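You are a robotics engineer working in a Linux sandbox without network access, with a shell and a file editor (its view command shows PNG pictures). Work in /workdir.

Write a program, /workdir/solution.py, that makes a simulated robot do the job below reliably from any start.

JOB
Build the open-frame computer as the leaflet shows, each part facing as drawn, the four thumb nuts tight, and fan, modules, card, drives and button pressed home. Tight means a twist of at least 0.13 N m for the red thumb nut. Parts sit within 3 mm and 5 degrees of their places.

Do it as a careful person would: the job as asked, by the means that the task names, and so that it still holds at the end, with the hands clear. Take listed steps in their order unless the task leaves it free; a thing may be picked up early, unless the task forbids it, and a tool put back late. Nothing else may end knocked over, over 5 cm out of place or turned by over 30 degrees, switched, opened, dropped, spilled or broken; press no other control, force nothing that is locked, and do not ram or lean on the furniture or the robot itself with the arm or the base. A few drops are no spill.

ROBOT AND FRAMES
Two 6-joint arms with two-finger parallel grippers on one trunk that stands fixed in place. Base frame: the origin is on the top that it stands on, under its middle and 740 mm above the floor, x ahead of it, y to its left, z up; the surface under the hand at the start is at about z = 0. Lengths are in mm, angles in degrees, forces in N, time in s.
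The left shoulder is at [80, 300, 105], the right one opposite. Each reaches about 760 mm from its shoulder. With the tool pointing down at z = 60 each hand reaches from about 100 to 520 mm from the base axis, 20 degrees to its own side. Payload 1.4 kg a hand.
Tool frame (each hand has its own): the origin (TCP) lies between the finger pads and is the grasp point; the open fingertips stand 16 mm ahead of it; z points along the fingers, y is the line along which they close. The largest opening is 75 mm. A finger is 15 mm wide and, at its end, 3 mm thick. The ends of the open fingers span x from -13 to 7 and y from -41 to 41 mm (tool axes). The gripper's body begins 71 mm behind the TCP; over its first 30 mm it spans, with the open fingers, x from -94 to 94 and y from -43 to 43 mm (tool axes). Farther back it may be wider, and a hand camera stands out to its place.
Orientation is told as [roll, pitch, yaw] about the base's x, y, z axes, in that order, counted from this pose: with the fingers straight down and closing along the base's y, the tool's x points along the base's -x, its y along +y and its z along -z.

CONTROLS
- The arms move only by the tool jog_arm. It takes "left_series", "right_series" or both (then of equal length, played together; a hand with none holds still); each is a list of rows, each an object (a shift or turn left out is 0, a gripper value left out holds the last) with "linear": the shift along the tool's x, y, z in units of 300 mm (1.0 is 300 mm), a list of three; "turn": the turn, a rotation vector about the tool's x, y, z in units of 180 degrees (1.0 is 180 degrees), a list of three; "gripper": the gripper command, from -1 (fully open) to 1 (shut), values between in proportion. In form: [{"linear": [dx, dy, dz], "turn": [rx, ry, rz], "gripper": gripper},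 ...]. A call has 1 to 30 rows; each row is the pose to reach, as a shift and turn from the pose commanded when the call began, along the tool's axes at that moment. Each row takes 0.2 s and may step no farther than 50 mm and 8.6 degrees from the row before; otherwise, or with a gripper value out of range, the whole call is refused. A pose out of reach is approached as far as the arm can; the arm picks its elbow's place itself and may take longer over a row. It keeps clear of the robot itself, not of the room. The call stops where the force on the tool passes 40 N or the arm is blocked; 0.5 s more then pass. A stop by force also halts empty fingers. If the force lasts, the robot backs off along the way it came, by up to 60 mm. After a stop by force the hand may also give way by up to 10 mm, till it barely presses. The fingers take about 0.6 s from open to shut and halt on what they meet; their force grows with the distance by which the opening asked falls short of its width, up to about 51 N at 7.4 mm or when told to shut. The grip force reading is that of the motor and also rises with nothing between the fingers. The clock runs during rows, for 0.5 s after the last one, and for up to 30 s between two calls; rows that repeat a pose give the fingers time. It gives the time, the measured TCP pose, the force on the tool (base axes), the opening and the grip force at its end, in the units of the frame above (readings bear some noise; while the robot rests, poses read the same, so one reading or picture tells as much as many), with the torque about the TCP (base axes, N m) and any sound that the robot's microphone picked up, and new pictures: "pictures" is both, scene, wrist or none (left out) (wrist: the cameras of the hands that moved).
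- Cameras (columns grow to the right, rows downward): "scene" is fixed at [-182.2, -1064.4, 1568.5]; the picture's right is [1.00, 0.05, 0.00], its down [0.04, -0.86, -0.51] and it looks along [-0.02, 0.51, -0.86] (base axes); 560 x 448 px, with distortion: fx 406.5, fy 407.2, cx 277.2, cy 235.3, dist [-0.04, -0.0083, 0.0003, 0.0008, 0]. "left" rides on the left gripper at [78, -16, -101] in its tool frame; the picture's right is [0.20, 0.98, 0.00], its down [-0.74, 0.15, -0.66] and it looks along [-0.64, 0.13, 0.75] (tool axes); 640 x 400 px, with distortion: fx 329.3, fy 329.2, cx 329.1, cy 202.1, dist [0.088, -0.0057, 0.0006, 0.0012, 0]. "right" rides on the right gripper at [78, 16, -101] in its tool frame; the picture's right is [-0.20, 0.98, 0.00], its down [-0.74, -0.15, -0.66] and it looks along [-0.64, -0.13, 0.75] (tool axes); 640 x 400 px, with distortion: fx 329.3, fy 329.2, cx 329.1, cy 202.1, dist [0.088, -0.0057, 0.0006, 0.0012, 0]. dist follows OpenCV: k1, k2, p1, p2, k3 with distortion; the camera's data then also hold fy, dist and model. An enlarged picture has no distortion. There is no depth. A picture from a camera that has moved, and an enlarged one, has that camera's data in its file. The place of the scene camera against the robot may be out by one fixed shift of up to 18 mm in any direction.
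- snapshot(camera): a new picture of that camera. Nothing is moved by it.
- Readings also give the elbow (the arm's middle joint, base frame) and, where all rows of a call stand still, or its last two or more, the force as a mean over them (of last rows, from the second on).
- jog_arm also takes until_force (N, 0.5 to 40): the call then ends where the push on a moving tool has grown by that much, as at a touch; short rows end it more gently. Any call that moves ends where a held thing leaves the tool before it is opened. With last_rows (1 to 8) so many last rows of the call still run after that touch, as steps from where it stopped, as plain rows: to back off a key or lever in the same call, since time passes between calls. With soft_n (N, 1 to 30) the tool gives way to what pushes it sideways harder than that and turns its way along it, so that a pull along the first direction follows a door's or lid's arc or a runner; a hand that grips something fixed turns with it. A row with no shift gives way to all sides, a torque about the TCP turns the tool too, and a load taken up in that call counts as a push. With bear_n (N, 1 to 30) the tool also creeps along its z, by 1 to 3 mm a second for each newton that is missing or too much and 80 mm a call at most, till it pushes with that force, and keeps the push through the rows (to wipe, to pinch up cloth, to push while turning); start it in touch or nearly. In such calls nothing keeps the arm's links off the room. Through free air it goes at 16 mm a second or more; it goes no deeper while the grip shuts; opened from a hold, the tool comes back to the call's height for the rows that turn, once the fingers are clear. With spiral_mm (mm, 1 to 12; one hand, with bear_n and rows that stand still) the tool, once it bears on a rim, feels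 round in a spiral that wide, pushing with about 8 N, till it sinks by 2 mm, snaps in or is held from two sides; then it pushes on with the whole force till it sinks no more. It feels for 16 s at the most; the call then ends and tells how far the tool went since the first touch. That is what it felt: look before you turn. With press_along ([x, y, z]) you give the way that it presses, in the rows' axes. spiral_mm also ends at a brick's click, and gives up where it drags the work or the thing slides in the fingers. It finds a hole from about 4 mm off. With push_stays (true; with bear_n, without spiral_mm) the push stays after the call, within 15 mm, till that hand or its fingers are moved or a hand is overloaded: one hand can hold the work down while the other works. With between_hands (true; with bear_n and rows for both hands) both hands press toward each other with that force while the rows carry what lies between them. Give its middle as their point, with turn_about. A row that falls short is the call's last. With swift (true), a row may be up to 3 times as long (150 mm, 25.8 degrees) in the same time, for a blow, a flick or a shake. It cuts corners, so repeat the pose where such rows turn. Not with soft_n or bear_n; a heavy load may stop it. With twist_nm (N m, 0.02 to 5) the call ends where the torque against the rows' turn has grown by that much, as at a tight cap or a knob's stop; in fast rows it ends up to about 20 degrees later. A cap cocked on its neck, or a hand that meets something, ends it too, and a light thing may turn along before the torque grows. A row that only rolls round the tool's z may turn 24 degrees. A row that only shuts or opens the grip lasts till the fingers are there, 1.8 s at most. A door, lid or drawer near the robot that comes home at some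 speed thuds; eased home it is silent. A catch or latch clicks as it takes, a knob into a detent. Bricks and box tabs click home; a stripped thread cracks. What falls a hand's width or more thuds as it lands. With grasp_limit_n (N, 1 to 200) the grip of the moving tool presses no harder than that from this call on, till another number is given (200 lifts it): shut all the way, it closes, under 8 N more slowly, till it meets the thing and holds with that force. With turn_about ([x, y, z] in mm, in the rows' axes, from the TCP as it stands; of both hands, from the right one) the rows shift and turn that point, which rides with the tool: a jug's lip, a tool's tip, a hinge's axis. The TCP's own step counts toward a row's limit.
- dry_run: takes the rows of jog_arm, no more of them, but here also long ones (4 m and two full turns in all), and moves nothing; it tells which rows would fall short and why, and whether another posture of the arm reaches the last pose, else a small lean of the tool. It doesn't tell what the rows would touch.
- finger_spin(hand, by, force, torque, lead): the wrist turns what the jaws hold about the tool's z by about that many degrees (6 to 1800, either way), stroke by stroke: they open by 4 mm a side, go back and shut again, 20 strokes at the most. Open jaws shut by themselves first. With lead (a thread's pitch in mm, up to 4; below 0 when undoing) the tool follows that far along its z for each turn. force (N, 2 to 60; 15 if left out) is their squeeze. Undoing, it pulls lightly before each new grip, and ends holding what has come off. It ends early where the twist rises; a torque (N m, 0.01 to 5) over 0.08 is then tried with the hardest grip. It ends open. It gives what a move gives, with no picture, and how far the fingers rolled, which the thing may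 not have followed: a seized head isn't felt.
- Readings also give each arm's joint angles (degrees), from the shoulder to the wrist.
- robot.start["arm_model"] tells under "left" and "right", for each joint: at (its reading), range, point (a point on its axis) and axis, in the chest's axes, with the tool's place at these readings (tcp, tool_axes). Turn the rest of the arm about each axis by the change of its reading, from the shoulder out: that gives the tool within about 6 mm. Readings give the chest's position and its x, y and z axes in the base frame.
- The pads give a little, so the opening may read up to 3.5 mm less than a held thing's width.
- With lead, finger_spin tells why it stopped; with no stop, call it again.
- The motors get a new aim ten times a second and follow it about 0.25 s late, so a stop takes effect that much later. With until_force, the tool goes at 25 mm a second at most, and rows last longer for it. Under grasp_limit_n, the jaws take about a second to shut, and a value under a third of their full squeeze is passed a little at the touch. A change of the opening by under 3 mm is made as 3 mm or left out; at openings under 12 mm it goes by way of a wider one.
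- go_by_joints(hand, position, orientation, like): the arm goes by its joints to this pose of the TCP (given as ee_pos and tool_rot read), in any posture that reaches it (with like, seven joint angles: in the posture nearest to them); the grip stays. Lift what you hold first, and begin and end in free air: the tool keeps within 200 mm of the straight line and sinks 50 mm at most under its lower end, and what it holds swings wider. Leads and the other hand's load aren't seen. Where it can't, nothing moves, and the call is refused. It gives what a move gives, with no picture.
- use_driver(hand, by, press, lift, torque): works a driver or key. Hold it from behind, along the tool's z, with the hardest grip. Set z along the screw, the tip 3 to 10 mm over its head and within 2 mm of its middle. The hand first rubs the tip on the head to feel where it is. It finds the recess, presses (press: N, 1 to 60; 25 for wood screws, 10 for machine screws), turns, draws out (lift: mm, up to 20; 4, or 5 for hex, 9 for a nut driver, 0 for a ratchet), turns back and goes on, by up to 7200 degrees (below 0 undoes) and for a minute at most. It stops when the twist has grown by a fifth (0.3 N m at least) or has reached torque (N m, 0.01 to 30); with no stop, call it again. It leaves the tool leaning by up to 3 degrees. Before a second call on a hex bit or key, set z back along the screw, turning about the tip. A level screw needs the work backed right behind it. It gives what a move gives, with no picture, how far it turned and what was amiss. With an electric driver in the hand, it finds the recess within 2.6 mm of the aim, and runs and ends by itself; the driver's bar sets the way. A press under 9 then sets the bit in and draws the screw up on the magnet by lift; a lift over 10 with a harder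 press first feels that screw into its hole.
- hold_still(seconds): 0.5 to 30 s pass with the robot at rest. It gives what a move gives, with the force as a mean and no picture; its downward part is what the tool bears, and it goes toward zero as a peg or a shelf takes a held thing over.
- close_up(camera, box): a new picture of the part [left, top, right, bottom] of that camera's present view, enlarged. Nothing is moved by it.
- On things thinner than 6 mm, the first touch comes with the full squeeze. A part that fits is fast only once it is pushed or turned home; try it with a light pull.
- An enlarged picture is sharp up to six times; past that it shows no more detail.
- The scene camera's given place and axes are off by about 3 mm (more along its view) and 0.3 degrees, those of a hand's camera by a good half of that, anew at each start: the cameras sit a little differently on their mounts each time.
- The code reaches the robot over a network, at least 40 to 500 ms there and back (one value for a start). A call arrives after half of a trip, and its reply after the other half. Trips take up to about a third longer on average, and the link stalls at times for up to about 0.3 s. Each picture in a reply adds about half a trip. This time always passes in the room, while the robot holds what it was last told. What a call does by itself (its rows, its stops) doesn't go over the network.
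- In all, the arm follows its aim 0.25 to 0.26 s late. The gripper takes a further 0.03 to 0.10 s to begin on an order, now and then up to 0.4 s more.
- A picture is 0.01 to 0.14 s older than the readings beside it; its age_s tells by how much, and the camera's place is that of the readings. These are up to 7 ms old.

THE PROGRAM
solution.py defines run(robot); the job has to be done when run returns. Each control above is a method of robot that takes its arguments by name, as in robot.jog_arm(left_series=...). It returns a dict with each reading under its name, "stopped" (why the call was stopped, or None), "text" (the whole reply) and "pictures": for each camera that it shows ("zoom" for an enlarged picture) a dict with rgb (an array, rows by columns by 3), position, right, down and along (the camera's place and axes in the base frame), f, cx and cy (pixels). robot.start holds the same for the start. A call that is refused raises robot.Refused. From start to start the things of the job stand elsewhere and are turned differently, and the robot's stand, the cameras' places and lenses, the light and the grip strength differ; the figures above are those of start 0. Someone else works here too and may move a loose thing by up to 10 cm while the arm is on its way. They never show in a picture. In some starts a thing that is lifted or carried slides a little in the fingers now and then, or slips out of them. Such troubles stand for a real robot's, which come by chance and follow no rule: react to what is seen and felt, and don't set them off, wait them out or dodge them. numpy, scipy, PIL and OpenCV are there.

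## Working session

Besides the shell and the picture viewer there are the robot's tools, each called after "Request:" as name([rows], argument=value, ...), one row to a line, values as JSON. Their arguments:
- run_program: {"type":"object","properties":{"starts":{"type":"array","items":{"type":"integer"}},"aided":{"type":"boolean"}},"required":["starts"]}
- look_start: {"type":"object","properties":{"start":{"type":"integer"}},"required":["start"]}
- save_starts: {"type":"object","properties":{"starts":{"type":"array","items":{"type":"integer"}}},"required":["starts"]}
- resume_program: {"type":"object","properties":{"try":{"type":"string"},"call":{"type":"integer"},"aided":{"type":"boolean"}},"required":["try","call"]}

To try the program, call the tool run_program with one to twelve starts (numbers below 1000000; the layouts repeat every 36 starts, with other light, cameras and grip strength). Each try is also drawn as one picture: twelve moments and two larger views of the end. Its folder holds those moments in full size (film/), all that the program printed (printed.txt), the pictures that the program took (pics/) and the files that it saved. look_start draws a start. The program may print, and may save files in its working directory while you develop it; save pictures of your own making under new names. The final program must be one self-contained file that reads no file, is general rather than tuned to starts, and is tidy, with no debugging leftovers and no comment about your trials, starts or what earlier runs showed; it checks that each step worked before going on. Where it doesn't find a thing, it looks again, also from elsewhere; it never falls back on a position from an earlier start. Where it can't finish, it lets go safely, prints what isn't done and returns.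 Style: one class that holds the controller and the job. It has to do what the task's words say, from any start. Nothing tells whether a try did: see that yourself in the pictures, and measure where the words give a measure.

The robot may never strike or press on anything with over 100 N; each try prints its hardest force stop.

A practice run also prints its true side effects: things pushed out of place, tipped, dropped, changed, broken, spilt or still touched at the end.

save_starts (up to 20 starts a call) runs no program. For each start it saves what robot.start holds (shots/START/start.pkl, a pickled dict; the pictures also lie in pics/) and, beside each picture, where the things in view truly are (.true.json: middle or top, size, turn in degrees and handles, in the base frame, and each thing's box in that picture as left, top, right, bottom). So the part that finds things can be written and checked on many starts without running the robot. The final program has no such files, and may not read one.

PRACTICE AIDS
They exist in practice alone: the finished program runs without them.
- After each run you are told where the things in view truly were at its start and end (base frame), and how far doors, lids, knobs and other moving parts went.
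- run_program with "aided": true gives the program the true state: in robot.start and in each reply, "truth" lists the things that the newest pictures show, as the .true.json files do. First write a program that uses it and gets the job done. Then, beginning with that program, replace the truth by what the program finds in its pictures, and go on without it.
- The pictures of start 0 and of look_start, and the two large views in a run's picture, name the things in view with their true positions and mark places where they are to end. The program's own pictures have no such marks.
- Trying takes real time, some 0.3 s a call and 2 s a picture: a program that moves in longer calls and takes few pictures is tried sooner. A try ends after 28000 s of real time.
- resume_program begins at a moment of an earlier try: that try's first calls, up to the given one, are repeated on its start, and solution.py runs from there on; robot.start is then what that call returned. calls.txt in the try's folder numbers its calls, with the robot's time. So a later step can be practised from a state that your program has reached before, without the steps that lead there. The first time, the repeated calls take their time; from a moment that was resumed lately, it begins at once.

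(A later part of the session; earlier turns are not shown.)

```bash
cd /workdir && cat src/h_hand.py src/j_job.py
```

```text
    # ------------------------------------------------------------ taking and putting

    def by_size(self):
        return sorted((thing for thing in self.things if thing.kind != 'leaflet'),
                      key=lambda thing: -thing.shape.radius)

    def hosts(self):
        return [thing for thing in self.things if thing.kind in HOSTS and thing.placed]

    def inspect(self, arm, thing, wider=0., beside=()):
        """Looks closely at a thing. Returns whether it was made out."""
        middle = apply(self.where(thing), thing.shape.middle)
        return thing.kind in self.look(arm, [*beside, thing], middle, 2 * thing.shape.radius + 30 + wider, thing)

    def withdraw(self, arm, distance):
        """Backs the hand off along its fingers, even where its commanded pose isn't known."""
        if arm.synced:
            self.slide(arm, self.tool(arm) @ at(z=-distance), 8)
        else:
            rows = [dict(linear=[0, 0, -back / 300]) for back in np.linspace(4, distance + 5, 6).tolist()]
            self.call('jog_arm', **{arm.name + '_series': rows})
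            arm.cmd, arm.parked = arm.read, False

    def straddle(self, arm, width):
        """Sets the fingertips down on the ledge round the chip's lid, which is too low to grip by sight alone.
        Returns whether the lid is between them."""
        self.set_fingers(arm, width + .9)
        if arm.width < width + 3:
            self.dip(arm, DOWN, 5.5)
            self.set_fingers(arm, width - 3.5)
        return abs(arm.width - width) < 1.8

    def grasp(self, arm, thing, k, askew=None):
        """Shuts the fingers on a thing that rests somewhere or that the other hand holds."""
        part, giver = PARTS[thing.kind], thing.holder
        grip, width = part.grips[k], self.opening(thing, part.widths[k], thing.placed)
        beside = self.hosts() if thing.placed else []

        def tool(back):
            return self.where(thing) @ (grip if askew is None else askew) @ at(z=-back)

        need(self.travel(arm, self.solve(arm, tool(BACK)), width, [self.solve(arm, tool(-2))]), 'no way to it')
        self.set_fingers(arm, width)
        self.look(arm, self.by_size(), subject=thing)
        if not (self.inspect(arm, thing, 15, beside) or self.inspect(arm, thing, 90, beside)):
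            if giver is None and not thing.placed:
                self.forget(thing)
            raise RuntimeError('it is not where it was seen')
        self.slide(arm, tool(20))
        self.inspect(arm, thing, 0, beside)
        self.settle(arm, EYE, tool(20), [2, 1.2, 4, 2, 2, 2])
        short = 2 * (thing.kind == 'chip')
        for _ in range(2):
            self.slide(arm, tool(short), 5)
            self.inspect(arm, thing, 0, beside)
            self.settle(arm, EYE, tool(short), [1, .6 if short else 1, 1.5, 1.5, 3, 2])
            self.note('poised', arm, tool(short))
            if np.all(np.abs(between(self.tool(arm), tool(short))[:3]) < [3.5, 4, 4.5 - short]):
                if part.rescue[k] and not part.round:
                    self.dip(arm, DOWN, 3)
                if not short or self.straddle(arm, part.widths[k]):
                    self.set_fingers(arm, 0)
                break
        self.note('shut', arm, tool(0))
        if abs(arm.width - part.widths[k] + 1.2) > (1 if short else 3.5):
            self.set_fingers(arm, width)
            self.withdraw(arm, BACK)
            raise RuntimeError('the fingers missed it')
        pads = at(z=PAD)
        slip = between(pads, inv(self.tool(arm)) @ tool(0) @ pads) * [1, 0, not short, 0, 1, 0]
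        T = nudge(pads, slip) @ inv(grip @ pads)
        A = adjoint(inv(T) @ pads)
        arm.held, arm.grip = thing, k
        self.restart(thing, T, A @ spread([1, .4, 1], [1, 2.5, 1]) @ A.T, arm)
        if giver is not None:
            giver.held = None
            self.set_fingers(giver, self.opening(thing, part.widths[giver.grip]))
            self.withdraw(giver, BACK)

    def hangs(self, arm, stand, height):
        """Whether a stand has come up so far with the thing that was drawn out of it."""
        view = self.take(arm, stand.T[:3, 3], 2 * stand.shape.radius + 30)
        guesses = [(at(z=z) @ stand.T, spread([3, 3, 1.5], [1 + z / 8, 1 + z / 8, 2])) for z in (0, height)]
        fits = [fit(view, stand.shape, inv(self.camera(arm)) @ T, cov, self.scene(view, stand), self.rng)
                for T, cov in guesses]
        down, up = (0 if found is None else found.score * found.good for found in fits)
        self.note('hangs', arm, (down, up))
        return up > max(down - .1, .5)

    def pick(self, arm, thing, k):
        """Takes a thing up. A slab is set upright first, or the groove of its light stand jams on it."""
        part = PARTS[thing.kind]
        self.park(self.partner(arm))
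        thing.origin = thing.T
        self.grasp(arm, thing, k, self.outset(thing)[1](int(arm.side < 0), k)[1])
        rest = self.where(thing)
        stands = [stand for stand in self.all_of(thing.kind + '_stand')
                  if part.snaps and rest[2, 2] > .9 and norm(stand.T[:3, 3] - rest[:3, 3]) < 40]
        for slant in (0, 4, -4):
            if stands:
                self.slide(arm, at(z=rest[2, 3]) @ level(rest) @ at(**{part.yields: slant}) @ inv(thing.T), 3, 0)
            self.slide(arm, at(z=part.rise + 5) @ self.tool(arm), 6)
            self.inspect(arm, thing)
            if not any(self.hangs(arm, stand, self.where(thing)[2, 3] - rest[2, 3]) for stand in stands):
                break

    def hand_over(self, thing, arm, k):
        """Passes a held thing on to this arm."""
        giver = thing.holder
        T, cost = self.meeting(thing, *(k, giver.grip)[::arm.side])
        need(cost < np.inf, 'the hands cannot meet')
        q = self.solve(giver, T @ inv(thing.T))
        if self.clearance(giver, q, giver.width, self.obstacles(giver), self.load(giver))[0] < 25:
            self.park(arm)
        need(self.travel(giver, q), 'no way to the other hand')
        self.inspect(giver, thing)
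        self.grasp(arm, thing, k)
        self.inspect(giver, thing)
        self.inspect(arm, thing)

    def release(self, arm):
        """Opens the fingers and backs off."""
        thing, arm.held = arm.held, None
        self.restart(thing, self.where(thing), spread(1, 1.5))
        self.set_fingers(arm, self.opening(thing, PARTS[thing.kind].widths[arm.grip], True))
        self.withdraw(arm, BACK)

    def facing(self, thing, goal):
        """The turn of the goal that suits the grip with which a thing is held."""
        costs, crowded = self.station(thing, goal, True)
        hold = int(thing.holder.side < 0), thing.holder.grip
        need(costs[hold] < np.inf and crowded(*hold)[0] < np.inf, 'its place is out of reach with this grip')
        return crowded(*hold)[1]

    def put_down(self, thing, spot):
        arm, spot = thing.holder, spot @ self.facing(thing, spot)
        self.park(self.partner(arm))
        above = at(z=PARTS[thing.kind].rise + 10) @ spot @ inv(thing.T)
        need(self.travel(arm, self.solve(arm, above)), 'no way to the table')
        self.look(arm, self.by_size(), subject=thing)
        self.slide(arm, at(z=6) @ spot @ inv(thing.T), 5)
        self.dip(arm, thing.T, self.where(thing)[2, 3] - spot[2, 3] + 6)
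        self.release(arm)
        self.restart(thing, level(thing.T), spread([2, 2, .3], [.15, .15, 3]))
        self.inspect(arm, thing, 15)

    def lay_down(self, arm):
        """Lowers what a hand holds onto a free place on the table and lets go."""
        thing, tool = arm.held, self.tool(arm)
        lie = pose(((tool if tool[2, 2] < -.6 else DOWN) @ thing.T)[:3, :3])
        hull = apply(lie, thing.shape.hull)
        lie[:3, 3] = -hull[:, 0].mean(), -hull[:, 1].mean(), -hull[:, 2].min()
        room, tools = self.obstacles(arm), self.free_spots(thing, lie) @ lie @ inv(thing.T)
        costs = self.reach_cost(arm, tools, 40) + self.rng.uniform(0, 5, len(tools))
        (k,), cost = cheapest(costs, lambda k: self.crowding(arm, tools[k], arm.width + 8, room))
        need(cost < np.inf and self.travel(arm, self.solve(arm, at(z=40) @ tools[k])), 'there is no place to let go')
        self.slide(arm, tools[k], 5)
        self.release(arm)

    def move_aside(self, thing):
        """Lays a thing that has fallen awkwardly down elsewhere, if it can be taken at all. It is then sought anew."""
        costs, crowded = self.outset(thing)
        (side, k), cost = cheapest(costs, lambda *hold: crowded(*hold)[0])
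        if cost < np.inf and thing.T[2, 2] < .7:
            self.pick(self.arms[side], thing, k)
            self.lay_down(self.arms[side])
        self.forget(thing)

    def bring(self, things, goal):
        """Takes one of these things in a grip with which it can be put at the goal."""
        for _ in range(3):
            way, thing = self.best_way(things, goal)
            self.note('way', way, thing)
            if way.cost == np.inf and thing.holder is None:
                self.move_aside(thing)
            need(way.cost < np.inf, 'it is out of reach')
            self.current, self.holds, things = thing, way.holds, [thing]
            if thing.holder is None:
                self.pick(way.holds[0][0], thing, way.holds[0][1])
            for arm, k in way.holds[1:]:
                self.hand_over(thing, arm, k)
            if way.spot is None:
                return thing
            self.put_down(thing, way.spot)
        raise RuntimeError('no grip suits its place')

    # ------------------------------------------------------------ fitting parts

    def offset(self, thing, host, seat):
        """The step from a seat, turned as suits the thing, to the thing."""
        steps = [between(self.where(host) @ seat @ turn, self.where(thing)) for turn in PARTS[thing.kind].turns]
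        return min(steps, key=lambda step: abs(step[5]))

    def press(self, arm, force, sideways=(0, 0, 0)):
        """Pushes a held thing down, and then also sideways, with a growing force, and eases off again."""
        start, q, point = arm.cmd, self.joints(arm), self.where(arm.held)[:3, 3]
        down, aside = force * self.thrust(arm, q, point), self.thrust(arm, q, point, sideways)
        shares = [(min(step / (3 if np.any(sideways) else 6), 1), np.clip(step / 5 - .4, 0, 1))
                  for step in range(1, 13)]
        self.drive(arm, [np.clip(start + a * down + b * aside, LOW, HIGH) for a, b in shares] + [start] * 3)

    def insert(self, thing, host, seat):
        """Guides a held thing into its seat while both cameras look on, and pushes it home if the grip is central."""
        arm, part, partner = thing.holder, PARTS[thing.kind], self.partner(thing.holder)
        seat, size = seat @ self.facing(thing, self.where(host) @ seat), 2 * thing.shape.radius + 30
        allowed = [.45, .45, 1, 1.8, 1.8, 1e3 if part.round else .5 / thing.shape.radius / DEG]
        mouth = mouth_height(thing.kind, seat)

        def goal(height):
            return self.where(host) @ seat @ at(z=height)

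        def height():
            return between(goal(0), self.where(thing))[2]

        def on_rim():
            return height() > mouth - .7

        def check(wider=0):
            point = goal(height() / 2 + mouth / 2)[:3, 3]
            return [self.look(eye, self.hosts() + [thing], point, size + wider, thing) for eye in eyes]

        def in_sight():
            """Whether the frame or the board shows from afar and closely, and to a camera that can place the thing."""
            wide, close = [self.look(eye, self.by_size(), subject=thing) for eye in eyes], check(30)
            linked = any(seen & HOSTS and (eye is arm or thing.kind in seen)
                         for eye, seen in zip(eyes, map(set.union, wide, close)))
            return linked and set.union(*wide) & set.union(*close) & HOSTS

        def align():
            self.slide(arm, goal(mouth + 6) @ inv(thing.T), 5)
            for _ in range(4):
                check()
                above = height() - mouth
                if not 3 < above < 10:
                    self.dip(arm, thing.T, above - 6)
                if not self.settle(arm, thing.T, goal(mouth - 1) @ pose(p=bias), allowed, True, 4) and 3 < above < 10:
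                    break

        def feel():
            """Touching the rim tells how far a small thing is from the camera; then it is pushed toward the hole."""
            if part.round and self.reply[arm.name + '_force'][2] > 3:
                sight = self.where(thing)[:3, 3] - self.camera(arm)[:3, 3]
                shift = sight / max(-sight[2], norm(sight) / 2) * np.clip(height() - mouth - .3, 0, 2.5)
                thing.T = thing.T @ pose(p=shift @ self.where(thing)[:3, :3])
            way = (goal(height()) - self.where(thing))[:3, 3] + self.rng.normal(0, [.2, .2, 0])
            self.press(arm, 3.5, 2.2 * way / norm(way))

        def stuck():
            return on_rim() or part.snaps and height() > part.rest + 6

        def lower():
            for _ in range(8 * (not on_rim())):
                before = height()
                if before > part.rest + 1:
                    self.slide(arm, goal(max(before - 12, part.rest - 3)) @ inv(thing.T), 4, 0)
                if height() > before - 2:
                    break

        def loosely_in():
            step = between(goal(part.rest), self.where(thing))
            return -3.5 - part.rest < step[2] < min(3, (mouth - part.rest) / 2.2) and norm(step[:2]) < 2.5

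        self.park(partner)
        need(self.travel(arm, self.solve(arm, goal(mouth + 18) @ inv(thing.T))), 'no way to its place')
        self.snapped, self.aim = False, (thing, goal)
        central, bias = norm(apply(inv(thing.T), (0, 0, PAD))[:2]) < 13, np.zeros(3)
        for attempt in range(5):
            if not arm.synced:
                self.sync(arm)
            if attempt in (0, 2):
                watching = self.watch(partner, goal(mouth + 5)[:3, 3], thing, spread(allowed[:3], allowed[3:]))
                eyes = [arm, partner] if watching else [arm]
            if not in_sight():
                self.slide(arm, at(z=50) @ self.tool(arm))
                self.follow_frame()
                raise RuntimeError('the frame is not where it was seen')
            align()
            self.note('settled', arm)
            self.dip(arm, thing.T, height() - mouth + 8)
            check()
            self.note('dipped', arm)
            missed = between(goal(height()), self.where(thing))[:3]
            lower()
            for _ in range(2):
                if stuck():
                    feel()
                    check()
                    self.note('felt', arm)
                    lower()
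            if stuck():
                bias = np.clip(bias - np.clip(.3 * missed, -.6, .6), -1.5, 1.5)
                continue
            for force in (part.push, part.push + 5)[:1 + part.snaps] if central or not part.snaps else [5]:
                if arm.synced and not self.snapped:
                    self.press(arm, force)
            check()
            self.note('down', arm)
            if self.snapped and not on_rim() or loosely_in() and (attempt > 0 or not (central and part.snaps)):
                self.release(arm)
                thing.placed = True
                check(20)
                self.note('released', arm)
                return
        self.slide(arm, goal(mouth + 18) @ inv(thing.T), 5)
        raise RuntimeError('it does not go in')

    def press_home(self, thing):
        """Takes a thing that is loose in its seat by the middle and pushes it home. Returns whether it is made out."""
        part = PARTS[thing.kind]
        costs, crowded = self.station(thing, thing.T, True)
        (side, k), cost = cheapest(costs + 10 * part.costs, lambda *hold: crowded(*hold)[0])
        need(cost < np.inf, 'it cannot be pressed home')
        arm = self.arms[side]
        thing.T = thing.T @ crowded(side, k)[1]
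        self.park(self.partner(arm))
        self.grasp(arm, thing, k)
        self.note('regrip', arm)
        self.dip(arm, thing.T, 3)
        self.press(arm, part.push + 3)
        self.release(arm)
        return self.inspect(arm, thing, 20, self.hosts())


    # ------------------------------------------------------------ the job

    def secure(self, thing, host, seat):
        """Makes a thing fast that has been put into its seat, and checks that it sits right."""
        part = PARTS[thing.kind]

        def sits():
            step = self.offset(thing, host, seat)
            rise = step[2] - part.rest + (thing.kind == 'chip') * 19 * norm(step[3:5])
            slant = 9 if part.round or part.snaps else 4
            return norm(step[:2]) < 3 and step[2] > -3.5 and rise < 2 and norm(step[3:5]) < slant * DEG

        thing.placed = self.snapped or sits()
        for _ in range(2):
            arm = None if thing.placed else self.overlook(thing.T[:3, 3], 150)
            if arm is not None:
                turn = at(yaw=self.offset(thing, host, seat)[5] / -DEG)
                self.look(arm, self.hosts())
                resting = pose(level(thing.T @ turn)[:3, :3], apply(host.T @ seat, (0, 0, part.rest)))
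                self.restart(thing, resting, spread(1, 1.5))
                thing.placed = self.inspect(arm, thing, 30, self.hosts()) and sits()
        need(thing.placed, 'it does not sit right')
        if thing.kind == 'nut':
            self.tighten(thing, host, seat)
        elif part.snaps and not self.snapped:
            plainly_home = self.press_home(thing) and part.rest > 4 and norm(self.offset(thing, host, seat)[:3]) < 1
            thing.placed = self.snapped or plainly_home
            need(thing.placed, 'it does not snap in')

    def recover(self):
        """Frees the hands after a mishap, and sets the planner against the grips that led to it."""
        for arm, k in self.holds:
            grips = PARTS[self.current.kind].grips
            alike = np.exp(-norm(grips[:, :3, 3] - grips[k, :3, 3]) / 20
                           - norm((grips - grips[k])[:, :3, :3].reshape(-1, 9)))
            self.current.shunned = self.current.shunned + 2 * np.outer([arm.side > 0, arm.side < 0], alike)
        self.holds = []
        for arm in self.arms:
            self.cov += self.upset(None, arm) / 2
            if arm.held is not None and arm.held.placed:
                self.release(arm)
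            elif arm.held is None and not arm.parked:
                self.set_fingers(arm, arm.width + 4 * (arm.width > 3), grasp_limit_n=200)
                self.withdraw(arm, 25)

    def install(self, kind, host_kind, seat):
        """One step of the leaflet, begun anew whenever something goes wrong. Returns what is amiss, or None."""
        self.current, self.holds, troubles = None, [], []
        while len(troubles) < 20 and troubles.count('it cannot be found') < 3:
            self.leeway = max(LEEWAY - 3 * sum('reach' in trouble or 'room' in trouble for trouble in troubles), 1)
            try:
                if troubles:
                    self.recover()
                self.search([kind, host_kind])
                self.allow_sliding()
                host, loose = self.all_of(host_kind), [thing for thing in self.all_of(kind) if not thing.placed]
                if self.current is None or not self.current.placed:
                    need(host and loose, 'it cannot be found')
                    held = [thing for thing in loose if thing.holder is not None]
                    self.insert(self.bring(held or loose, host[0].T @ seat), host[0], seat)
                self.secure(self.current, host[0], seat)
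                return None
            except (RuntimeError, ValueError) as trouble:
                troubles.append(str(trouble))
                print(f'{kind}: {trouble}')
        return troubles[-1]

    def finish(self):
        """Puts back what a hand still holds, or else lays it on the table, and takes the hands clear."""
        for arm, attempt in itertools.product(self.arms, range(4)):
            try:
                if arm.held is not None and arm.held.placed:
                    self.release(arm)
                elif arm.held is not None and attempt == 0:
                    self.put_down(arm.held, arm.held.origin)
                elif arm.held is not None:
                    self.lay_down(arm)
                self.park(arm)
                if not arm.parked:
                    self.withdraw(arm, 25)
            except (RuntimeError, ValueError) as trouble:
                print(f'{arm.name} hand: {trouble}')

    def build(self):
        self.begin()
        for number, (kind, host_kind, seat) in enumerate(STEPS):
            amiss = self.install(kind, host_kind, seat)
            if amiss is not None:
                print(f'Stopped at the {kind}: {amiss}. Not done:', ', '.join(step[0] for step in STEPS[number:]))
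                break
        else:
            print('The computer is built.')
        self.finish()
```

```bash
cd /workdir && cat src/e_ctrl.py | head -c 29500
```

```text
OFFSET, GIVE, SAG, BASE, TOOL, DRIFT = (slice(k, k + 6) for k in range(0, 36, 6))
DRIFT_COV = spread(.45, .13)
ARM_COV = block_diag(np.diag(np.r_[1.5, 2, 2.5, 3, 2.5, 4, .06, .03, .03, .05, .04, .04, .01, .3, .5, .8, .5, 1] ** 2),
                     spread([8, 6, 4], [.6, 1, .4]), spread(.8, .3), DRIFT_COV)
LEEWAY = 8.
TILT = dict(module=(3, .3), card=(.3, 2), drive=(.3, 1))


class Builder:
    """The controller and the job."""

    def __init__(self, robot):
        self.robot, self.reply = robot, robot.start
        self.rng = np.random.default_rng(0)
        self.cov, self.paper = np.zeros((0, 0)), np.zeros(CHART.shape[:2])
        self.things, self.current, self.holds, self.snapped, self.last_seen = [], None, [], False, None
        self.hints, self.leeway = [], LEEWAY
        self.arms = [self.make_arm('left', 1), self.make_arm('right', -1)]

    # ------------------------------------------------------------ readings and estimates

    def make_arm(self, name, side):
        arm = Record(name=name, side=side, home=at(60, 300 * side, 105), errors=np.zeros(36), woods=[],
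                     held=None, grip=None, parked=False, synced=False, width=OPEN)
        arm.errors[GIVE] = [-.38, -.07, -.06, -.13, -.15, -.16]
        arm.states = self.add_states(ARM_COV)
        arm.drift = slice(arm.states.stop - 6, arm.states.stop)
        reading = self.reading(arm)
        arm.read = arm.cmd = posture(arm.home, reading)
        arm.lens = self.reply['pictures'][name]
        arm.mount = arm.told_mount = inv(reading) @ camera_pose(arm.lens)
        return arm

    def add_states(self, cov):
        n = len(self.cov)
        self.cov = np.pad(self.cov, (0, len(cov)))
        self.cov[n:, n:] = cov
        return slice(n, n + len(cov))

    def add_thing(self, kind, T, cov):
        thing = Record(kind=kind, shape=SHAPES[kind], T=T, holder=None, placed=kind == 'frame',
                       origin=T, stand=None, shunned=0., merit=0., states=self.add_states(cov))
        self.things.append(thing)
        return thing

    def restart(self, thing, T, cov, holder=None):
        """Gives a thing a new pose, in the room or in a hand, and forgets what was known of it."""
        self.cov[thing.states] = self.cov[:, thing.states] = 0
        self.cov[thing.states, thing.states] = cov
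        thing.T, thing.holder = T, holder

    def forget(self, thing):
        """Gives up the place of a loose thing, and of its twin in the same stand."""
        self.last_seen = self.where(thing)
        self.things = [other for other in self.things if other.kind != thing.kind or other.placed
                       or norm(other.T[:3, 3] - thing.T[:3, 3]) > (1 if PARTS[thing.kind].stands else 60)]

    def allow_sliding(self):
        """Allows for the frame to have slid a little on the table, with all that is on it."""
        A, frame = np.zeros((len(self.cov), 6)), self.all_of('frame')[0]
        for thing in self.things:
            if thing.placed and thing.holder is None:
                A[thing.states] = adjoint(inv(thing.T) @ frame.T)
        self.cov += A @ spread([.6, .6, 0], [0, 0, .2]) @ A.T

    def all_of(self, kind):
        return [thing for thing in self.things if thing.kind == kind]

    def reading(self, arm):
        return at(*self.reply[arm.name + '_ee_pos'], *self.reply[arm.name + '_tool_rot'][::-1]) @ DOWN

    def call(self, control, **arguments):
        try:
            self.reply = getattr(self.robot, control)(**arguments)
        except self.robot.Refused as refusal:
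            for arm in self.arms:
                if arm.name + '_series' in arguments or arguments.get('hand') == arm.name:
                    arm.cmd, arm.synced = arm.read, False
            raise RuntimeError(f'the robot refuses: {refusal}') from None
        self.listen(self.reply)
        for arm in self.arms:
            arm.width = self.reply[arm.name + '_gripper_width']
            self.note_reading(arm, self.reading(arm))
            if arm.name + '_series' in arguments and (self.reply['stopped'] or 'out of reach' in self.reply['text']):
                arm.cmd, arm.synced = arm.read, False
                self.cov[arm.drift, arm.drift] += 2 * DRIFT_COV
        for arm in self.arms:
            if arm.held is not None and arm.width < .6 * PARTS[arm.held.kind].widths[arm.grip] - 1:
                self.lose(arm)
        return self.reply

    def listen(self, reply):
        """Notes the sounds with which a push fit goes home and comes out again."""
        heard = str(reply.get('heard'))
        self.snapped = (self.snapped or 'snap' in heard) and 'pop' not in heard
        return reply

    def lose(self, arm):
        thing, arm.held = arm.held, None
        self.restart(thing, self.where(thing), spread(2, 2))
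        if not thing.placed:
            self.forget(thing)
        raise RuntimeError('it slipped out of the fingers')

    def note_reading(self, arm, reading):
        """The part of an arm's error that no parameter explains is forgotten as the arm moves on."""
        read = posture(arm.home, reading)
        keep = np.exp(-np.abs(read - arm.read).sum() / 40)
        self.cov[arm.drift] *= keep
        self.cov[:, arm.drift] *= keep
        self.cov[arm.drift, arm.drift] += (1 - keep ** 2) * DRIFT_COV
        arm.errors[DRIFT] *= keep
        arm.read = read

    def lever(self, arm, q):
        """How hard the hand's weight pulls on each joint."""
        frames = chain(arm.home, q)
        return jacobian(frames, pose(p=apply(frames[6], (-35, 0, -110))))[2] / DEG / 300

    def joints(self, arm):
        x = arm.errors
        return arm.read + x[OFFSET] + x[GIVE] * (arm.cmd - arm.read) + x[SAG] * self.lever(arm, arm.read)

    def frames(self, arm, q):
        frames = chain(nudge(arm.home, arm.errors[BASE]), q)
        frames[..., 6, :, :] = frames[..., 6, :, :] @ nudge(EYE, arm.errors[TOOL] + arm.errors[DRIFT])
        return frames

    def tool(self, arm):
        return self.frames(arm, self.joints(arm))[6]

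    def solve(self, arm, tool):
        return posture(nudge(arm.home, arm.errors[BASE]), tool @ inv(nudge(EYE, arm.errors[TOOL] + arm.errors[DRIFT])))

    def where(self, thing):
        return thing.T if thing.holder is None else self.tool(thing.holder) @ thing.T

    def sensitivity(self, arm, T):
        """How a frame that rides on the arm's tool depends on all the states."""
        H = np.zeros((6, len(self.cov)))
        if arm is not None:
            frames = self.frames(arm, self.joints(arm))
            J, tool = jacobian(frames, T), adjoint(inv(T) @ frames[6])
            H[:, arm.states] = np.c_[J, J * (arm.cmd - arm.read), J * self.lever(arm, arm.read),
                                     adjoint(inv(T) @ arm.home), tool, tool]
        return H

    def correct(self, H, info, pull):
        """The Kalman update for a measurement given by its information matrix and vector."""
        gain = self.cov @ H.T @ inv(np.eye(len(H)) + info @ H @ self.cov @ H.T)
        change = gain @ pull
        self.cov -= gain @ info @ H @ self.cov
        self.cov = (self.cov + self.cov.T) / 2
        for arm in self.arms:
            arm.errors += change[arm.states]
        for thing in self.things:
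            thing.T = nudge(thing.T, change[thing.states])

    # ------------------------------------------------------------ looking

    def take(self, arm, point=None, size=60.):
        """A picture from the arm's camera; with a point, an enlarged one that is so many mm wide there."""
        if point is None:
            picture = self.listen(self.robot.snapshot(camera=arm.name))['pictures'][arm.name]
        else:
            wide, X = arm.lens, apply(inv(self.camera(arm)), point)
            whole = np.array(wide['rgb'].shape[1::-1])
            half = whole / 2 * np.clip(wide['f'] * size / max(X[2], 1) / whole[0], 1 / 6, 1)
            slope = X[:2] / max(X[2], 1)
            middle = np.clip(wide['f'] * slope * (1 + wide['dist'][0] * slope @ slope) + [wide['cx'], wide['cy']],
                             half, whole - half)
            corners = np.r_[middle - half, middle + half].tolist()
            picture = self.listen(self.robot.close_up(camera=arm.name, box=corners))['pictures']['zoom']
        self.note_reading(arm, camera_pose(picture) @ inv(arm.told_mount))
        view = make_view(picture)
        view.arm, view.read, view.cmd, view.up = arm, arm.read, arm.cmd, self.camera(arm)[2, :3]
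        view.grippers = [gripper_shape(each.width) for each in self.arms]
        return view

    def scene(self, view, without=None):
        """All that is known, in the frame of the view's camera."""
        seen = inv(self.camera(view.arm))
        return ([(gripper, seen @ self.tool(arm)) for gripper, arm in zip(view.grippers, self.arms)]
                + [(thing.shape, seen @ self.where(thing)) for thing in self.things if thing is not without])

    def camera(self, arm):
        return self.tool(arm) @ arm.mount

    def expect(self, arm, thing):
        """Where the arm's camera should see a thing, and how that depends on all the states."""
        W = self.where(thing)
        H = self.sensitivity(thing.holder, W) - self.sensitivity(arm, W)
        H[:, thing.states] += np.eye(6)
        return inv(self.camera(arm)) @ W, H

    def upset(self, thing=None, arm=None):
        """The covariance, over all states, of a sudden shift of a thing and of a fault in what is known of an arm."""
        cov = np.zeros(self.cov.shape)
        if thing is not None and thing.holder is None:
            cov[thing.states, thing.states] = spread([3, 3, 2], [3, 3, 5]) * min(1, 60 / thing.shape.radius)
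        elif thing is not None:
            A = adjoint(inv(thing.T) @ at(z=PAD))
            cov[thing.states, thing.states] = A @ spread([3, .3, 3], [1, 6, 1.5]) @ A.T
        if arm is not None:
            cov[arm.states, arm.states] = .08 * ARM_COV
        return cov

    def learn(self, view, thing, found):
        """Updates all states with a fit."""
        prior, H = self.expect(view.arm, thing)
        eye = apply(inv(found.M), (0, 0, 0))
        ray = np.r_[eye * (norm(eye) * .2 / view.f + .25) / thing.shape.radius, 0, 0, 0]
        soften = inv(np.eye(6) + found.info @ (spread(.1, 7 / thing.shape.radius) + np.outer(ray, ray)))
        self.correct(H, soften @ found.info, soften @ (found.pull + found.info @ between(prior, found.M)))

    def measure(self, view, thing, upsets=()):
        """Fits a thing to a view, and learns from it if the fit is good. Returns the fit, or None if too little shows.
        upsets: covariances to allow for in turn, each with the score under which it is tried and the one to reach."""
        (prior, H), others = self.expect(view.arm, thing), self.scene(view, thing)
        cov, allowed = H @ self.cov @ H.T + spread(.2, .1), 0
        found = fit(view, thing.shape, prior, cov, others, self.rng)
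        if found is None or found.count < 20:
            return None
        for upset, poor, ample in upsets:
            score = found.score * found.good
            other = fit(view, thing.shape, prior, cov + H @ upset @ H.T, others, self.rng) if score < poor else None
            if other and other.good and other.score > max(score + .08, ample) and other.count > .7 * found.count:
                found, allowed = other, upset
        if found.good:
            self.cov += allowed
            self.learn(view, thing, found)
        return found

    def look(self, arm, things, point=None, size=60., subject=None):
        """Measures things in a new picture and returns the kinds that are clearly made out. The subject may have
        shifted. In a wide picture the first large thing also puts the arm's calibration to the test."""
        view, seen, untested = self.take(arm, point, size), set(), point is None
        for thing in things:
            upsets = [(self.upset(None, arm), .65, .4)] if untested and thing.holder is None else []
            if thing is subject and thing.holder is self.partner(arm):
                upset = self.upset(thing) + self.upset(None, thing.holder) / 4
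                upsets = [(upset, .45, .55)] if PARTS[thing.kind].round else [(upset, .55, .45), (9 * upset, .45, .55)]
            elif thing is subject:
                upsets = [(self.upset(thing), .65, .4), (9 * self.upset(thing), .45, .55)]
            found = self.measure(view, thing, upsets)
            untested &= found is None or found.count < 100
            if found is not None and found.good and found.score > .43:
                seen.add(thing.kind)
        return seen

    def calibrate_mount(self, arm):
        """Finds where the camera sits from the outline of the open fingers."""
        view = self.take(arm, apply(self.tool(arm), (0, 0, -4)), 115)
        found = fit(view, gripper_shape(arm.width, 1.), inv(arm.mount), spread(2, .1), [], self.rng)
        if found is not None and found.score > .4:
            arm.mount = inv(found.M)
        return found is not None and found.score > .4

    # ------------------------------------------------------------ room to move

    def slack(self, arm, q):
        """Degrees left to the nearest joint limit."""
        both = np.stack([q, q - arm.errors[OFFSET]])
        return np.nan_to_num(np.minimum(both - LOW, HIGH - both).min((0, -1)), nan=-99)

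    def balls(self, arm, q, width, load=None):
        """Balls that fill the arm, its hand and a load (shape, pose in the hand) for each posture, their radii, and
        the gap that they leave to the robot itself."""
        q = np.reshape(q, (-1, 6))
        load = np.zeros((0, 4)) if load is None else np.insert(apply(load[1], load[0].hull), 3, 0, 1)
        hand, frames = np.r_[hand_balls(width, arm.side), load], self.frames(arm, q)
        links = np.stack([(frames[:, link] @ np.r_[p, 1.])[:, :3] for link, p, _ in ARM_BALLS], 1)
        centres = np.concatenate([links, apply(frames[:, 6], hand[:, :3])], 1)
        radii = np.r_[[r for _, _, r in ARM_BALLS], hand[:, 3]]
        guarded = np.r_[guarded_balls(width, arm.side), load + [0, 0, 0, 8]]
        return centres, radii, own_gap(arm.side, q - arm.errors[OFFSET], guarded) - self.leeway

    def obstacles(self, arm, moved=(), other=None, parked=False):
        """Boxes round all that the arm must not touch. moved: pairs of a thing and another pose for it, or None;
        other: another posture and opening for the other arm."""
        poses = [[at(z=-50), at(-12, 0, 20), at(-12, 0, 50), at(-12, 0, 450)]]
        halves = [[(2000, 2000, 50), (52, 52, 20), (46, 46, 50), (30, 30, 400)]]
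        for each in self.arms:
            poses.append([each.home @ at(z=-70), each.home @ at(z=-100)])
            halves.append([(38, 38, 35), (38, 102, 12)])
        for thing in self.things:
            T = next((T for one, T in moved if one is thing), None if thing.holder is arm else self.where(thing))
            if T is not None:
                poses.append(T @ thing.shape.box_poses)
                halves.append(thing.shape.box_halves)
        partner = self.partner(arm)
        centres, radii, _ = self.balls(partner, *(other or ((self.parking(partner), 0) if parked else
                                                           (self.joints(partner), partner.width))))
        back = inv(np.concatenate(poses))
        return Record(turns=back[:, :3, :3].transpose(0, 2, 1), shifts=back[:, :3, 3], halves=np.concatenate(halves),
                      centres=centres[0], radii=radii)

    def partner(self, arm):
        return self.arms[arm is self.arms[0]]

    def clearance(self, arm, q, width, room, load=None, wary=False):
        """The narrowest gap between the arm and the obstacles, up to 30 mm, for each posture. If wary, the thick
        parts of the arm count as thicker still."""
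        centres, radii, own = self.balls(arm, q, width, load)
        radii, n = radii + wary * np.clip(.5 * radii - .7, 0, 8), len(ARM_BALLS)
        return np.minimum(2 * own, [min(gap(room, points[2:n], radii[2:n]), gap(room, points[n:], radii[n:]))
                                    for points in centres])

    def load(self, arm):
        return None if arm.held is None else (arm.held.shape, arm.held.T)

    def route(self, arm, goal, width, roundabout):
        """Postures that lead to the goal with room to spare, or None."""
        start, room, load = self.joints(arm), self.obstacles(arm), self.load(arm)
        ends = self.frames(arm, np.array([start, goal]))[:, 6, :3, 3]
        tight = self.clearance(arm, [start, goal], width, room, load)

        def free(a, b, margin):
            q = np.linspace(a, b, int(np.abs((b - a) * [8, 8, 6, 4.5, 3.5, 2]).sum() / 14) + 2)
            away = cdist(self.frames(arm, q)[:, 6, :3, 3], ends)
            need = np.minimum((np.minimum(tight * .7, tight - 1.5) + .25 * away).min(1), margin)
            order = self.rng.permutation(len(q))
            return all((self.clearance(arm, q[k], width, room, load) >= need[k]).all()
                       for k in np.array_split(order, len(q) // 6 + 1))

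        def raised(q):
            T = self.frames(arm, q)[6]
            lifted = self.solve(arm, at(z=self.rng.uniform(20, 110)) @ T)
            if self.rng.random() < .5 or self.slack(arm, lifted) < 2:
                upward = self.rng.uniform([-8, -35, -20, -30, -8, -15], [8, 0, 25, 10, 8, 15])
                lifted = q + upward * self.rng.uniform(.2, 1.3)
            return np.clip(lifted, LOW + 8, HIGH - 8)

        for margin in (22, 14, 8) if tight[1] > -2 else ():
            if not roundabout and free(start, goal, margin):
                return [goal]
            trees = [[[start]], [[goal]]]
            for attempt in range(70):
                grow, far = trees[attempt % 2], trees[1 - attempt % 2]
                branch = grow[self.rng.integers(len(grow)) if attempt > 12 else 0]
                q = raised(branch[-1] + (far[0][0] - branch[-1]) * self.rng.choice([0, 0, .5 * self.rng.random()]))
                if free(branch[-1], q, margin):
                    grow.append(branch + [q])
                    for twig in sorted(far, key=lambda twig: norm(twig[-1] - q))[:3]:
                        if free(q, twig[-1], margin):
                            path = grow[-1] + twig[::-1]
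                            return (path[::-1] if attempt % 2 else path)[1:]
        return None

    # ------------------------------------------------------------ moving

    def series(self, arm, commands):
        """The rows for joint commands; a turn runs on past half a circle."""
        steps = [between(chain(arm.home, arm.cmd)[6], T) for T in chain(arm.home, commands)[:, 6]]
        for before, step in zip(steps, steps[1:]):
            if norm(step[3:] - before[3:]) > np.pi:
                step[3:] *= 1 - 2 * np.pi / norm(step[3:])
        rows = [dict(linear=(step[:3] / 300).tolist(), turn=(step[3:] / np.pi).tolist()) for step in steps]
        return {arm.name + '_series': rows}

    def permits(self, arm, postures):
        """Whether the robot, which keeps well clear of itself, would let the arm go through these postures."""
        knots = [self.joints(arm), *postures]
        path = np.concatenate([np.linspace(a, b, 30 // len(postures) + 1)[1:] for a, b in zip(knots, knots[1:])])
        series = self.series(arm, [self.command(arm, q, 0) for q in path])
        try:
            return 'would meet' not in self.robot.dry_run(**series)['text']
        except self.robot.Refused:
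            return True

    def drive(self, arm, commands, **options):
        """Sends joint commands as rows. Returns whether all of them ran."""
        need(np.isfinite(commands).all(), 'the move is out of reach')
        arm.parked, dense, last = False, [], arm.cmd
        for q in commands:
            step = between(*chain(arm.home, [last, q])[:, 6])
            rows = max(norm(step[:3]) / 45, norm(step[3:]) / DEG / 7.5) / (3 if options.get('swift') else 1)
            dense += list(np.linspace(last, q, int(rows) + 2)[1:])
            last = q
        for k in range(0, len(dense), 30):
            series, arm.cmd = self.series(arm, dense[k:k + 30]), dense[k:k + 30][-1]
            self.call('jog_arm', **series, **options)
            if arm.cmd is arm.read:
                return False
        return True

    def go_to(self, arm, command):
        """Lets the robot take the arm to a posture, without regard to the room."""
        T = chain(arm.home, command)[6]
        angles = Rotation.from_matrix((T @ DOWN)[:3, :3]).as_euler('xyz', degrees=True)
        arm.cmd = command
        self.call('go_by_joints', hand=arm.name, position=T[:3, 3].tolist(), orientation=angles.tolist())
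        arm.synced = True

    def sync(self, arm):
        """Makes the commanded pose known again; if the robot refuses, the shoulder is raised a little first."""
        for attempt in range(4):
            try:
                return self.go_to(arm, np.clip(arm.cmd, LOW + attempt, HIGH - attempt))
            except RuntimeError:
                need(attempt < 3, 'the arm is stuck')
                self.drive(arm, [np.clip(arm.cmd - [0, 3, 0, 1, 0, 0], LOW, HIGH)])
                arm.cmd = arm.read

    def set_fingers(self, arm, width, **options):
        value = float(np.clip(1 - 2 * width / OPEN, -1, 1))
        self.call('jog_arm', **{arm.name + '_series': [dict(gripper=value)]}, **options)

    def friction(self, arm, q):
        """How far the command leads each joint when it moves down (first row) and up."""
        return FRICTION + FRICTION_BY_LOAD * np.abs(self.lever(arm, q))

    def burden(self, arm, q):
        """How far the command leads each joint to bear what is held."""
        if arm.held is None:
            return 0
        centre = apply(self.frames(arm, q)[6] @ arm.held.T, arm.held.shape.middle)
        return -PARTS[arm.held.kind].weight * self.thrust(arm, q, centre)

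    def thrust(self, arm, q, point, force=(0, 0, -1)):
        """How far the command leads each joint to push with a force at a point of the room."""
        return np.array(force) @ jacobian(self.frames(arm, q), pose(p=point))[:3] / DEG / STIFFNESS

    def command(self, arm, q, direction, extra=0.):
        """The command that drags each joint up (1) or down (-1) to this posture, or lets it rest there (0)."""
        x, friction = arm.errors, self.friction(arm, q)
        lead = friction.mean(0) + direction * (np.ptp(friction, axis=0) / 2 + extra) + self.burden(arm, q)
        return np.clip(q - x[OFFSET] - x[SAG] * self.lever(arm, q) + (1 - x[GIVE]) * lead, LOW, HIGH)

    def follow(self, arm, postures, speed=28., rest=2):
        """Goes through postures at up to so many mm a row, slowly at both ends."""
        knots = np.array([self.joints(arm)] + list(postures))
        fine = np.concatenate([np.linspace(a, b, 12, endpoint=False) for a, b in zip(knots, knots[1:])] + [knots[-1:]])
        tools = chain(arm.home, fine)[:, 6]
        strides = np.maximum(norm(np.diff(tools[:, :3, 3], axis=0)),
                             3.5 * norm(np.diff(tools[:, :3, :3], axis=0).reshape(-1, 9)) / DEG)
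        along, marks = np.r_[0, np.cumsum(strides + 1e-6)], [0.]
        while marks[-1] < along[-1]:
            marks.append(marks[-1] + min(speed, 6 + .7 * marks[-1], 2.5 + .4 * (along[-1] - marks[-1])))
        path = np.stack([np.interp(marks[1:], along, column) for column in fine.T], 1)
        q, direction, commands = knots[0], np.zeros(6), []
        for goal in path:
            going = np.abs(goal - q) > .08
            q, direction = np.where(going, goal, q), np.where(going, np.sign(goal - q), direction)
            commands.append(self.command(arm, q, direction))
        return self.drive(arm, commands + commands[-1:] * rest + [self.command(arm, q, 0)] * (rest > 0))

    def slide(self, arm, goal, speed=8., rest=2):
        """Takes the tool straight to a pose."""
        T = self.tool(arm)
        step = between(T, goal)
        q = self.solve(arm, np.array([nudge(T, step * u) for u in np.linspace(0, 1, int(norm(step[:3]) / 8) + 2)[1:]]))
        q = q[np.cumprod(self.slack(arm, q) > -3) > 0]
        return len(q) > 0 and self.follow(arm, q, speed, rest)

    def travel(self, arm, goal, width=None, beyond=()):
        """Takes the arm to a posture by a free way, provided that it can go on from there to the postures beyond."""
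        self.sync(arm)
        for attempt in range(4):
            path = self.route(arm, goal, max(arm.width, width or 0), attempt > 0)
            if path is None:
                break
            if self.permits(arm, [*path, *beyond]):
                return self.follow(arm, path)
        return False

    def settle(self, arm, T, goal, allowed, dip=False, tries=6):
        """Small moves of the surest joints till the frame T on the tool is at the goal, to within what is allowed
        along and about its axes (mm, degrees); with dip, till a dip would take it there. Returns the moves made."""
        allowed, extra = np.array(allowed) * [1, 1, 1, DEG, DEG, DEG], np.zeros(6)
        subsets = np.array(list(itertools.product((0, 1), repeat=6)))
        for attempt in range(tries):
            q = self.joints(arm)
            frames = self.frames(arm, q)
            error, J = between(frames[6] @ T, goal) / allowed, jacobian(frames, frames[6] @ T) / allowed[:, None]
            if dip:
                error, J = error - J[:, 1] * error[2] / J[2, 1], J - np.outer(J[:, 1], J[2] / J[2, 1])
            J = J * subsets[:, None]
            moves = np.linalg.solve(J.transpose(0, 2, 1) @ J + .1 * np.eye(6), (error @ J)[..., None])
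            costs = (((J @ moves)[..., 0] - error) ** 2).sum(1) + ((J * SCATTER) ** 2).sum((1, 2)) * .4
            if np.abs(error).max() < 1 or costs.argmin() == 0:
                return attempt
            move = moves[costs.argmin(), :, 0]
            direction = np.sign(move) * (np.abs(move) > .02)
            commands = [self.command(arm, q + move, direction, extra)] * 3 + [self.command(arm, q + move, 0)]
            if not self.drive(arm, commands) or norm(self.reply[arm.name + '_force']) > 12:
                break
            extra = np.clip(extra + .5 * direction * (q + move - self.joints(arm)), -.2, .6)
        return tries

    def dip(self, arm, T, depth):
        """Lowers the frame T on the tool by the shoulder alone, which keeps it from straying."""
        q, shoulder = self.joints(arm), np.eye(6)[1]
        frames = self.frames(arm, q)
        angle = -depth / jacobian(frames, frames[6] @ T)[2, 1]
        steps = np.r_[np.linspace(0, angle, int(abs(depth) / 2.5) + 2), angle]
        return self.drive(arm, [self.command(arm, q + step * shoulder, shoulder * np.sign(angle)) for step in steps])

    def insight(self, arm, tool, thing):
        """The information about a held thing that a close view would give with the arm's tool at this pose."""
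        camera, holder = tool @ arm.mount, thing.holder
        M = inv(camera) @ self.where(thing)
        f = np.clip(320 * M[2, 3] / (thing.shape.radius + 15), 330, 1950)
        view = Record(f=f, centre=[320, 200] - f * M[:2, 3] / max(M[2, 3], 1), up=camera[2, :3],
                      valid=np.pad(np.ones((400, 640), bool), 1))
        others = [(gripper_shape(arm.width), tool), (gripper_shape(holder.width), self.tool(holder))]
        others += [(one.shape, one.T) for one in self.things if one.placed]
        e = visible_edges(view, thing.shape, M, [(model, inv(camera) @ T) for model, T in others], 100)
        return weighted_slopes(view, e, e.weight / 2 * np.clip(norm(e.change) ** 2, .05, 1)) @ e.J

    def vantages(self, arm, point):
        """Random postures in which the camera sees a point beside the fingers, its distances and lines of sight."""
        bearing = np.arctan2(*(point - arm.home[:3, 3])[1::-1]) / DEG
        q = self.rng.uniform([bearing - 60, -50, -40, -70, -60, -100], [bearing + 60, 50, 60, 75, 60, 100], (12000, 6))
        cameras = self.frames(arm, q)[:, 6] @ arm.mount
        distance = norm(point - cameras[:, :3, 3])
        sight = (point - cameras[:, :3, 3]) / distance[:, None]
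        x, y, z = np.einsum('ni,nij->jn', sight, cameras[:, :3, :3])
        in_view = (np.abs(x) < .5) & (z > 0) & (y > -.42) & (y < .6 * np.abs(x) - .25)
        usable = in_view & (self.slack(arm, q) > 6) & (sight[:, 2] < -.22)
        return q[usable], distance[usable], sight[usable]

    def watch(self, arm, point, thing, allowed):
        """Puts the arm's camera where it best sees what the other arm holds over a point, if it can."""
        other, room = self.partner(arm), self.obstacles(arm, [(thing, None)])
        q, distance, sight = self.vantages(arm, point)
        tools, first = self.frames(arm, q)[:, 6], point - self.camera(other)[:3, 3]
        usable = (norm(tools[:, :2, 3] - point[:2]) > 170) & (tools[:, 2, 3] > 70)
        costs = distance / 150 + sight[:, 2] ** 2 + norm(q - self.joints(arm)) / 300
        aslant = 3 * (sight @ first / norm(first)) ** 2 + 2 * (sight[:, :2] @ first[:2] / norm(first[:2])) ** 2
        known, options = self.insight(other, self.tool(other), thing) + inv(spread(3, 3)), []
        for k in sorted(np.flatnonzero(usable), key=lambda k: costs[k] + aslant[k] * (1, .2)[k % 2] + .5 * (1 - k % 2)):
            if len(options) < 36 and self.clearance(arm, q[k], arm.width, room)[0] > 28:
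                line = point - sight[k] * np.geomspace(7, distance[k], 50)[:, None]
 
```

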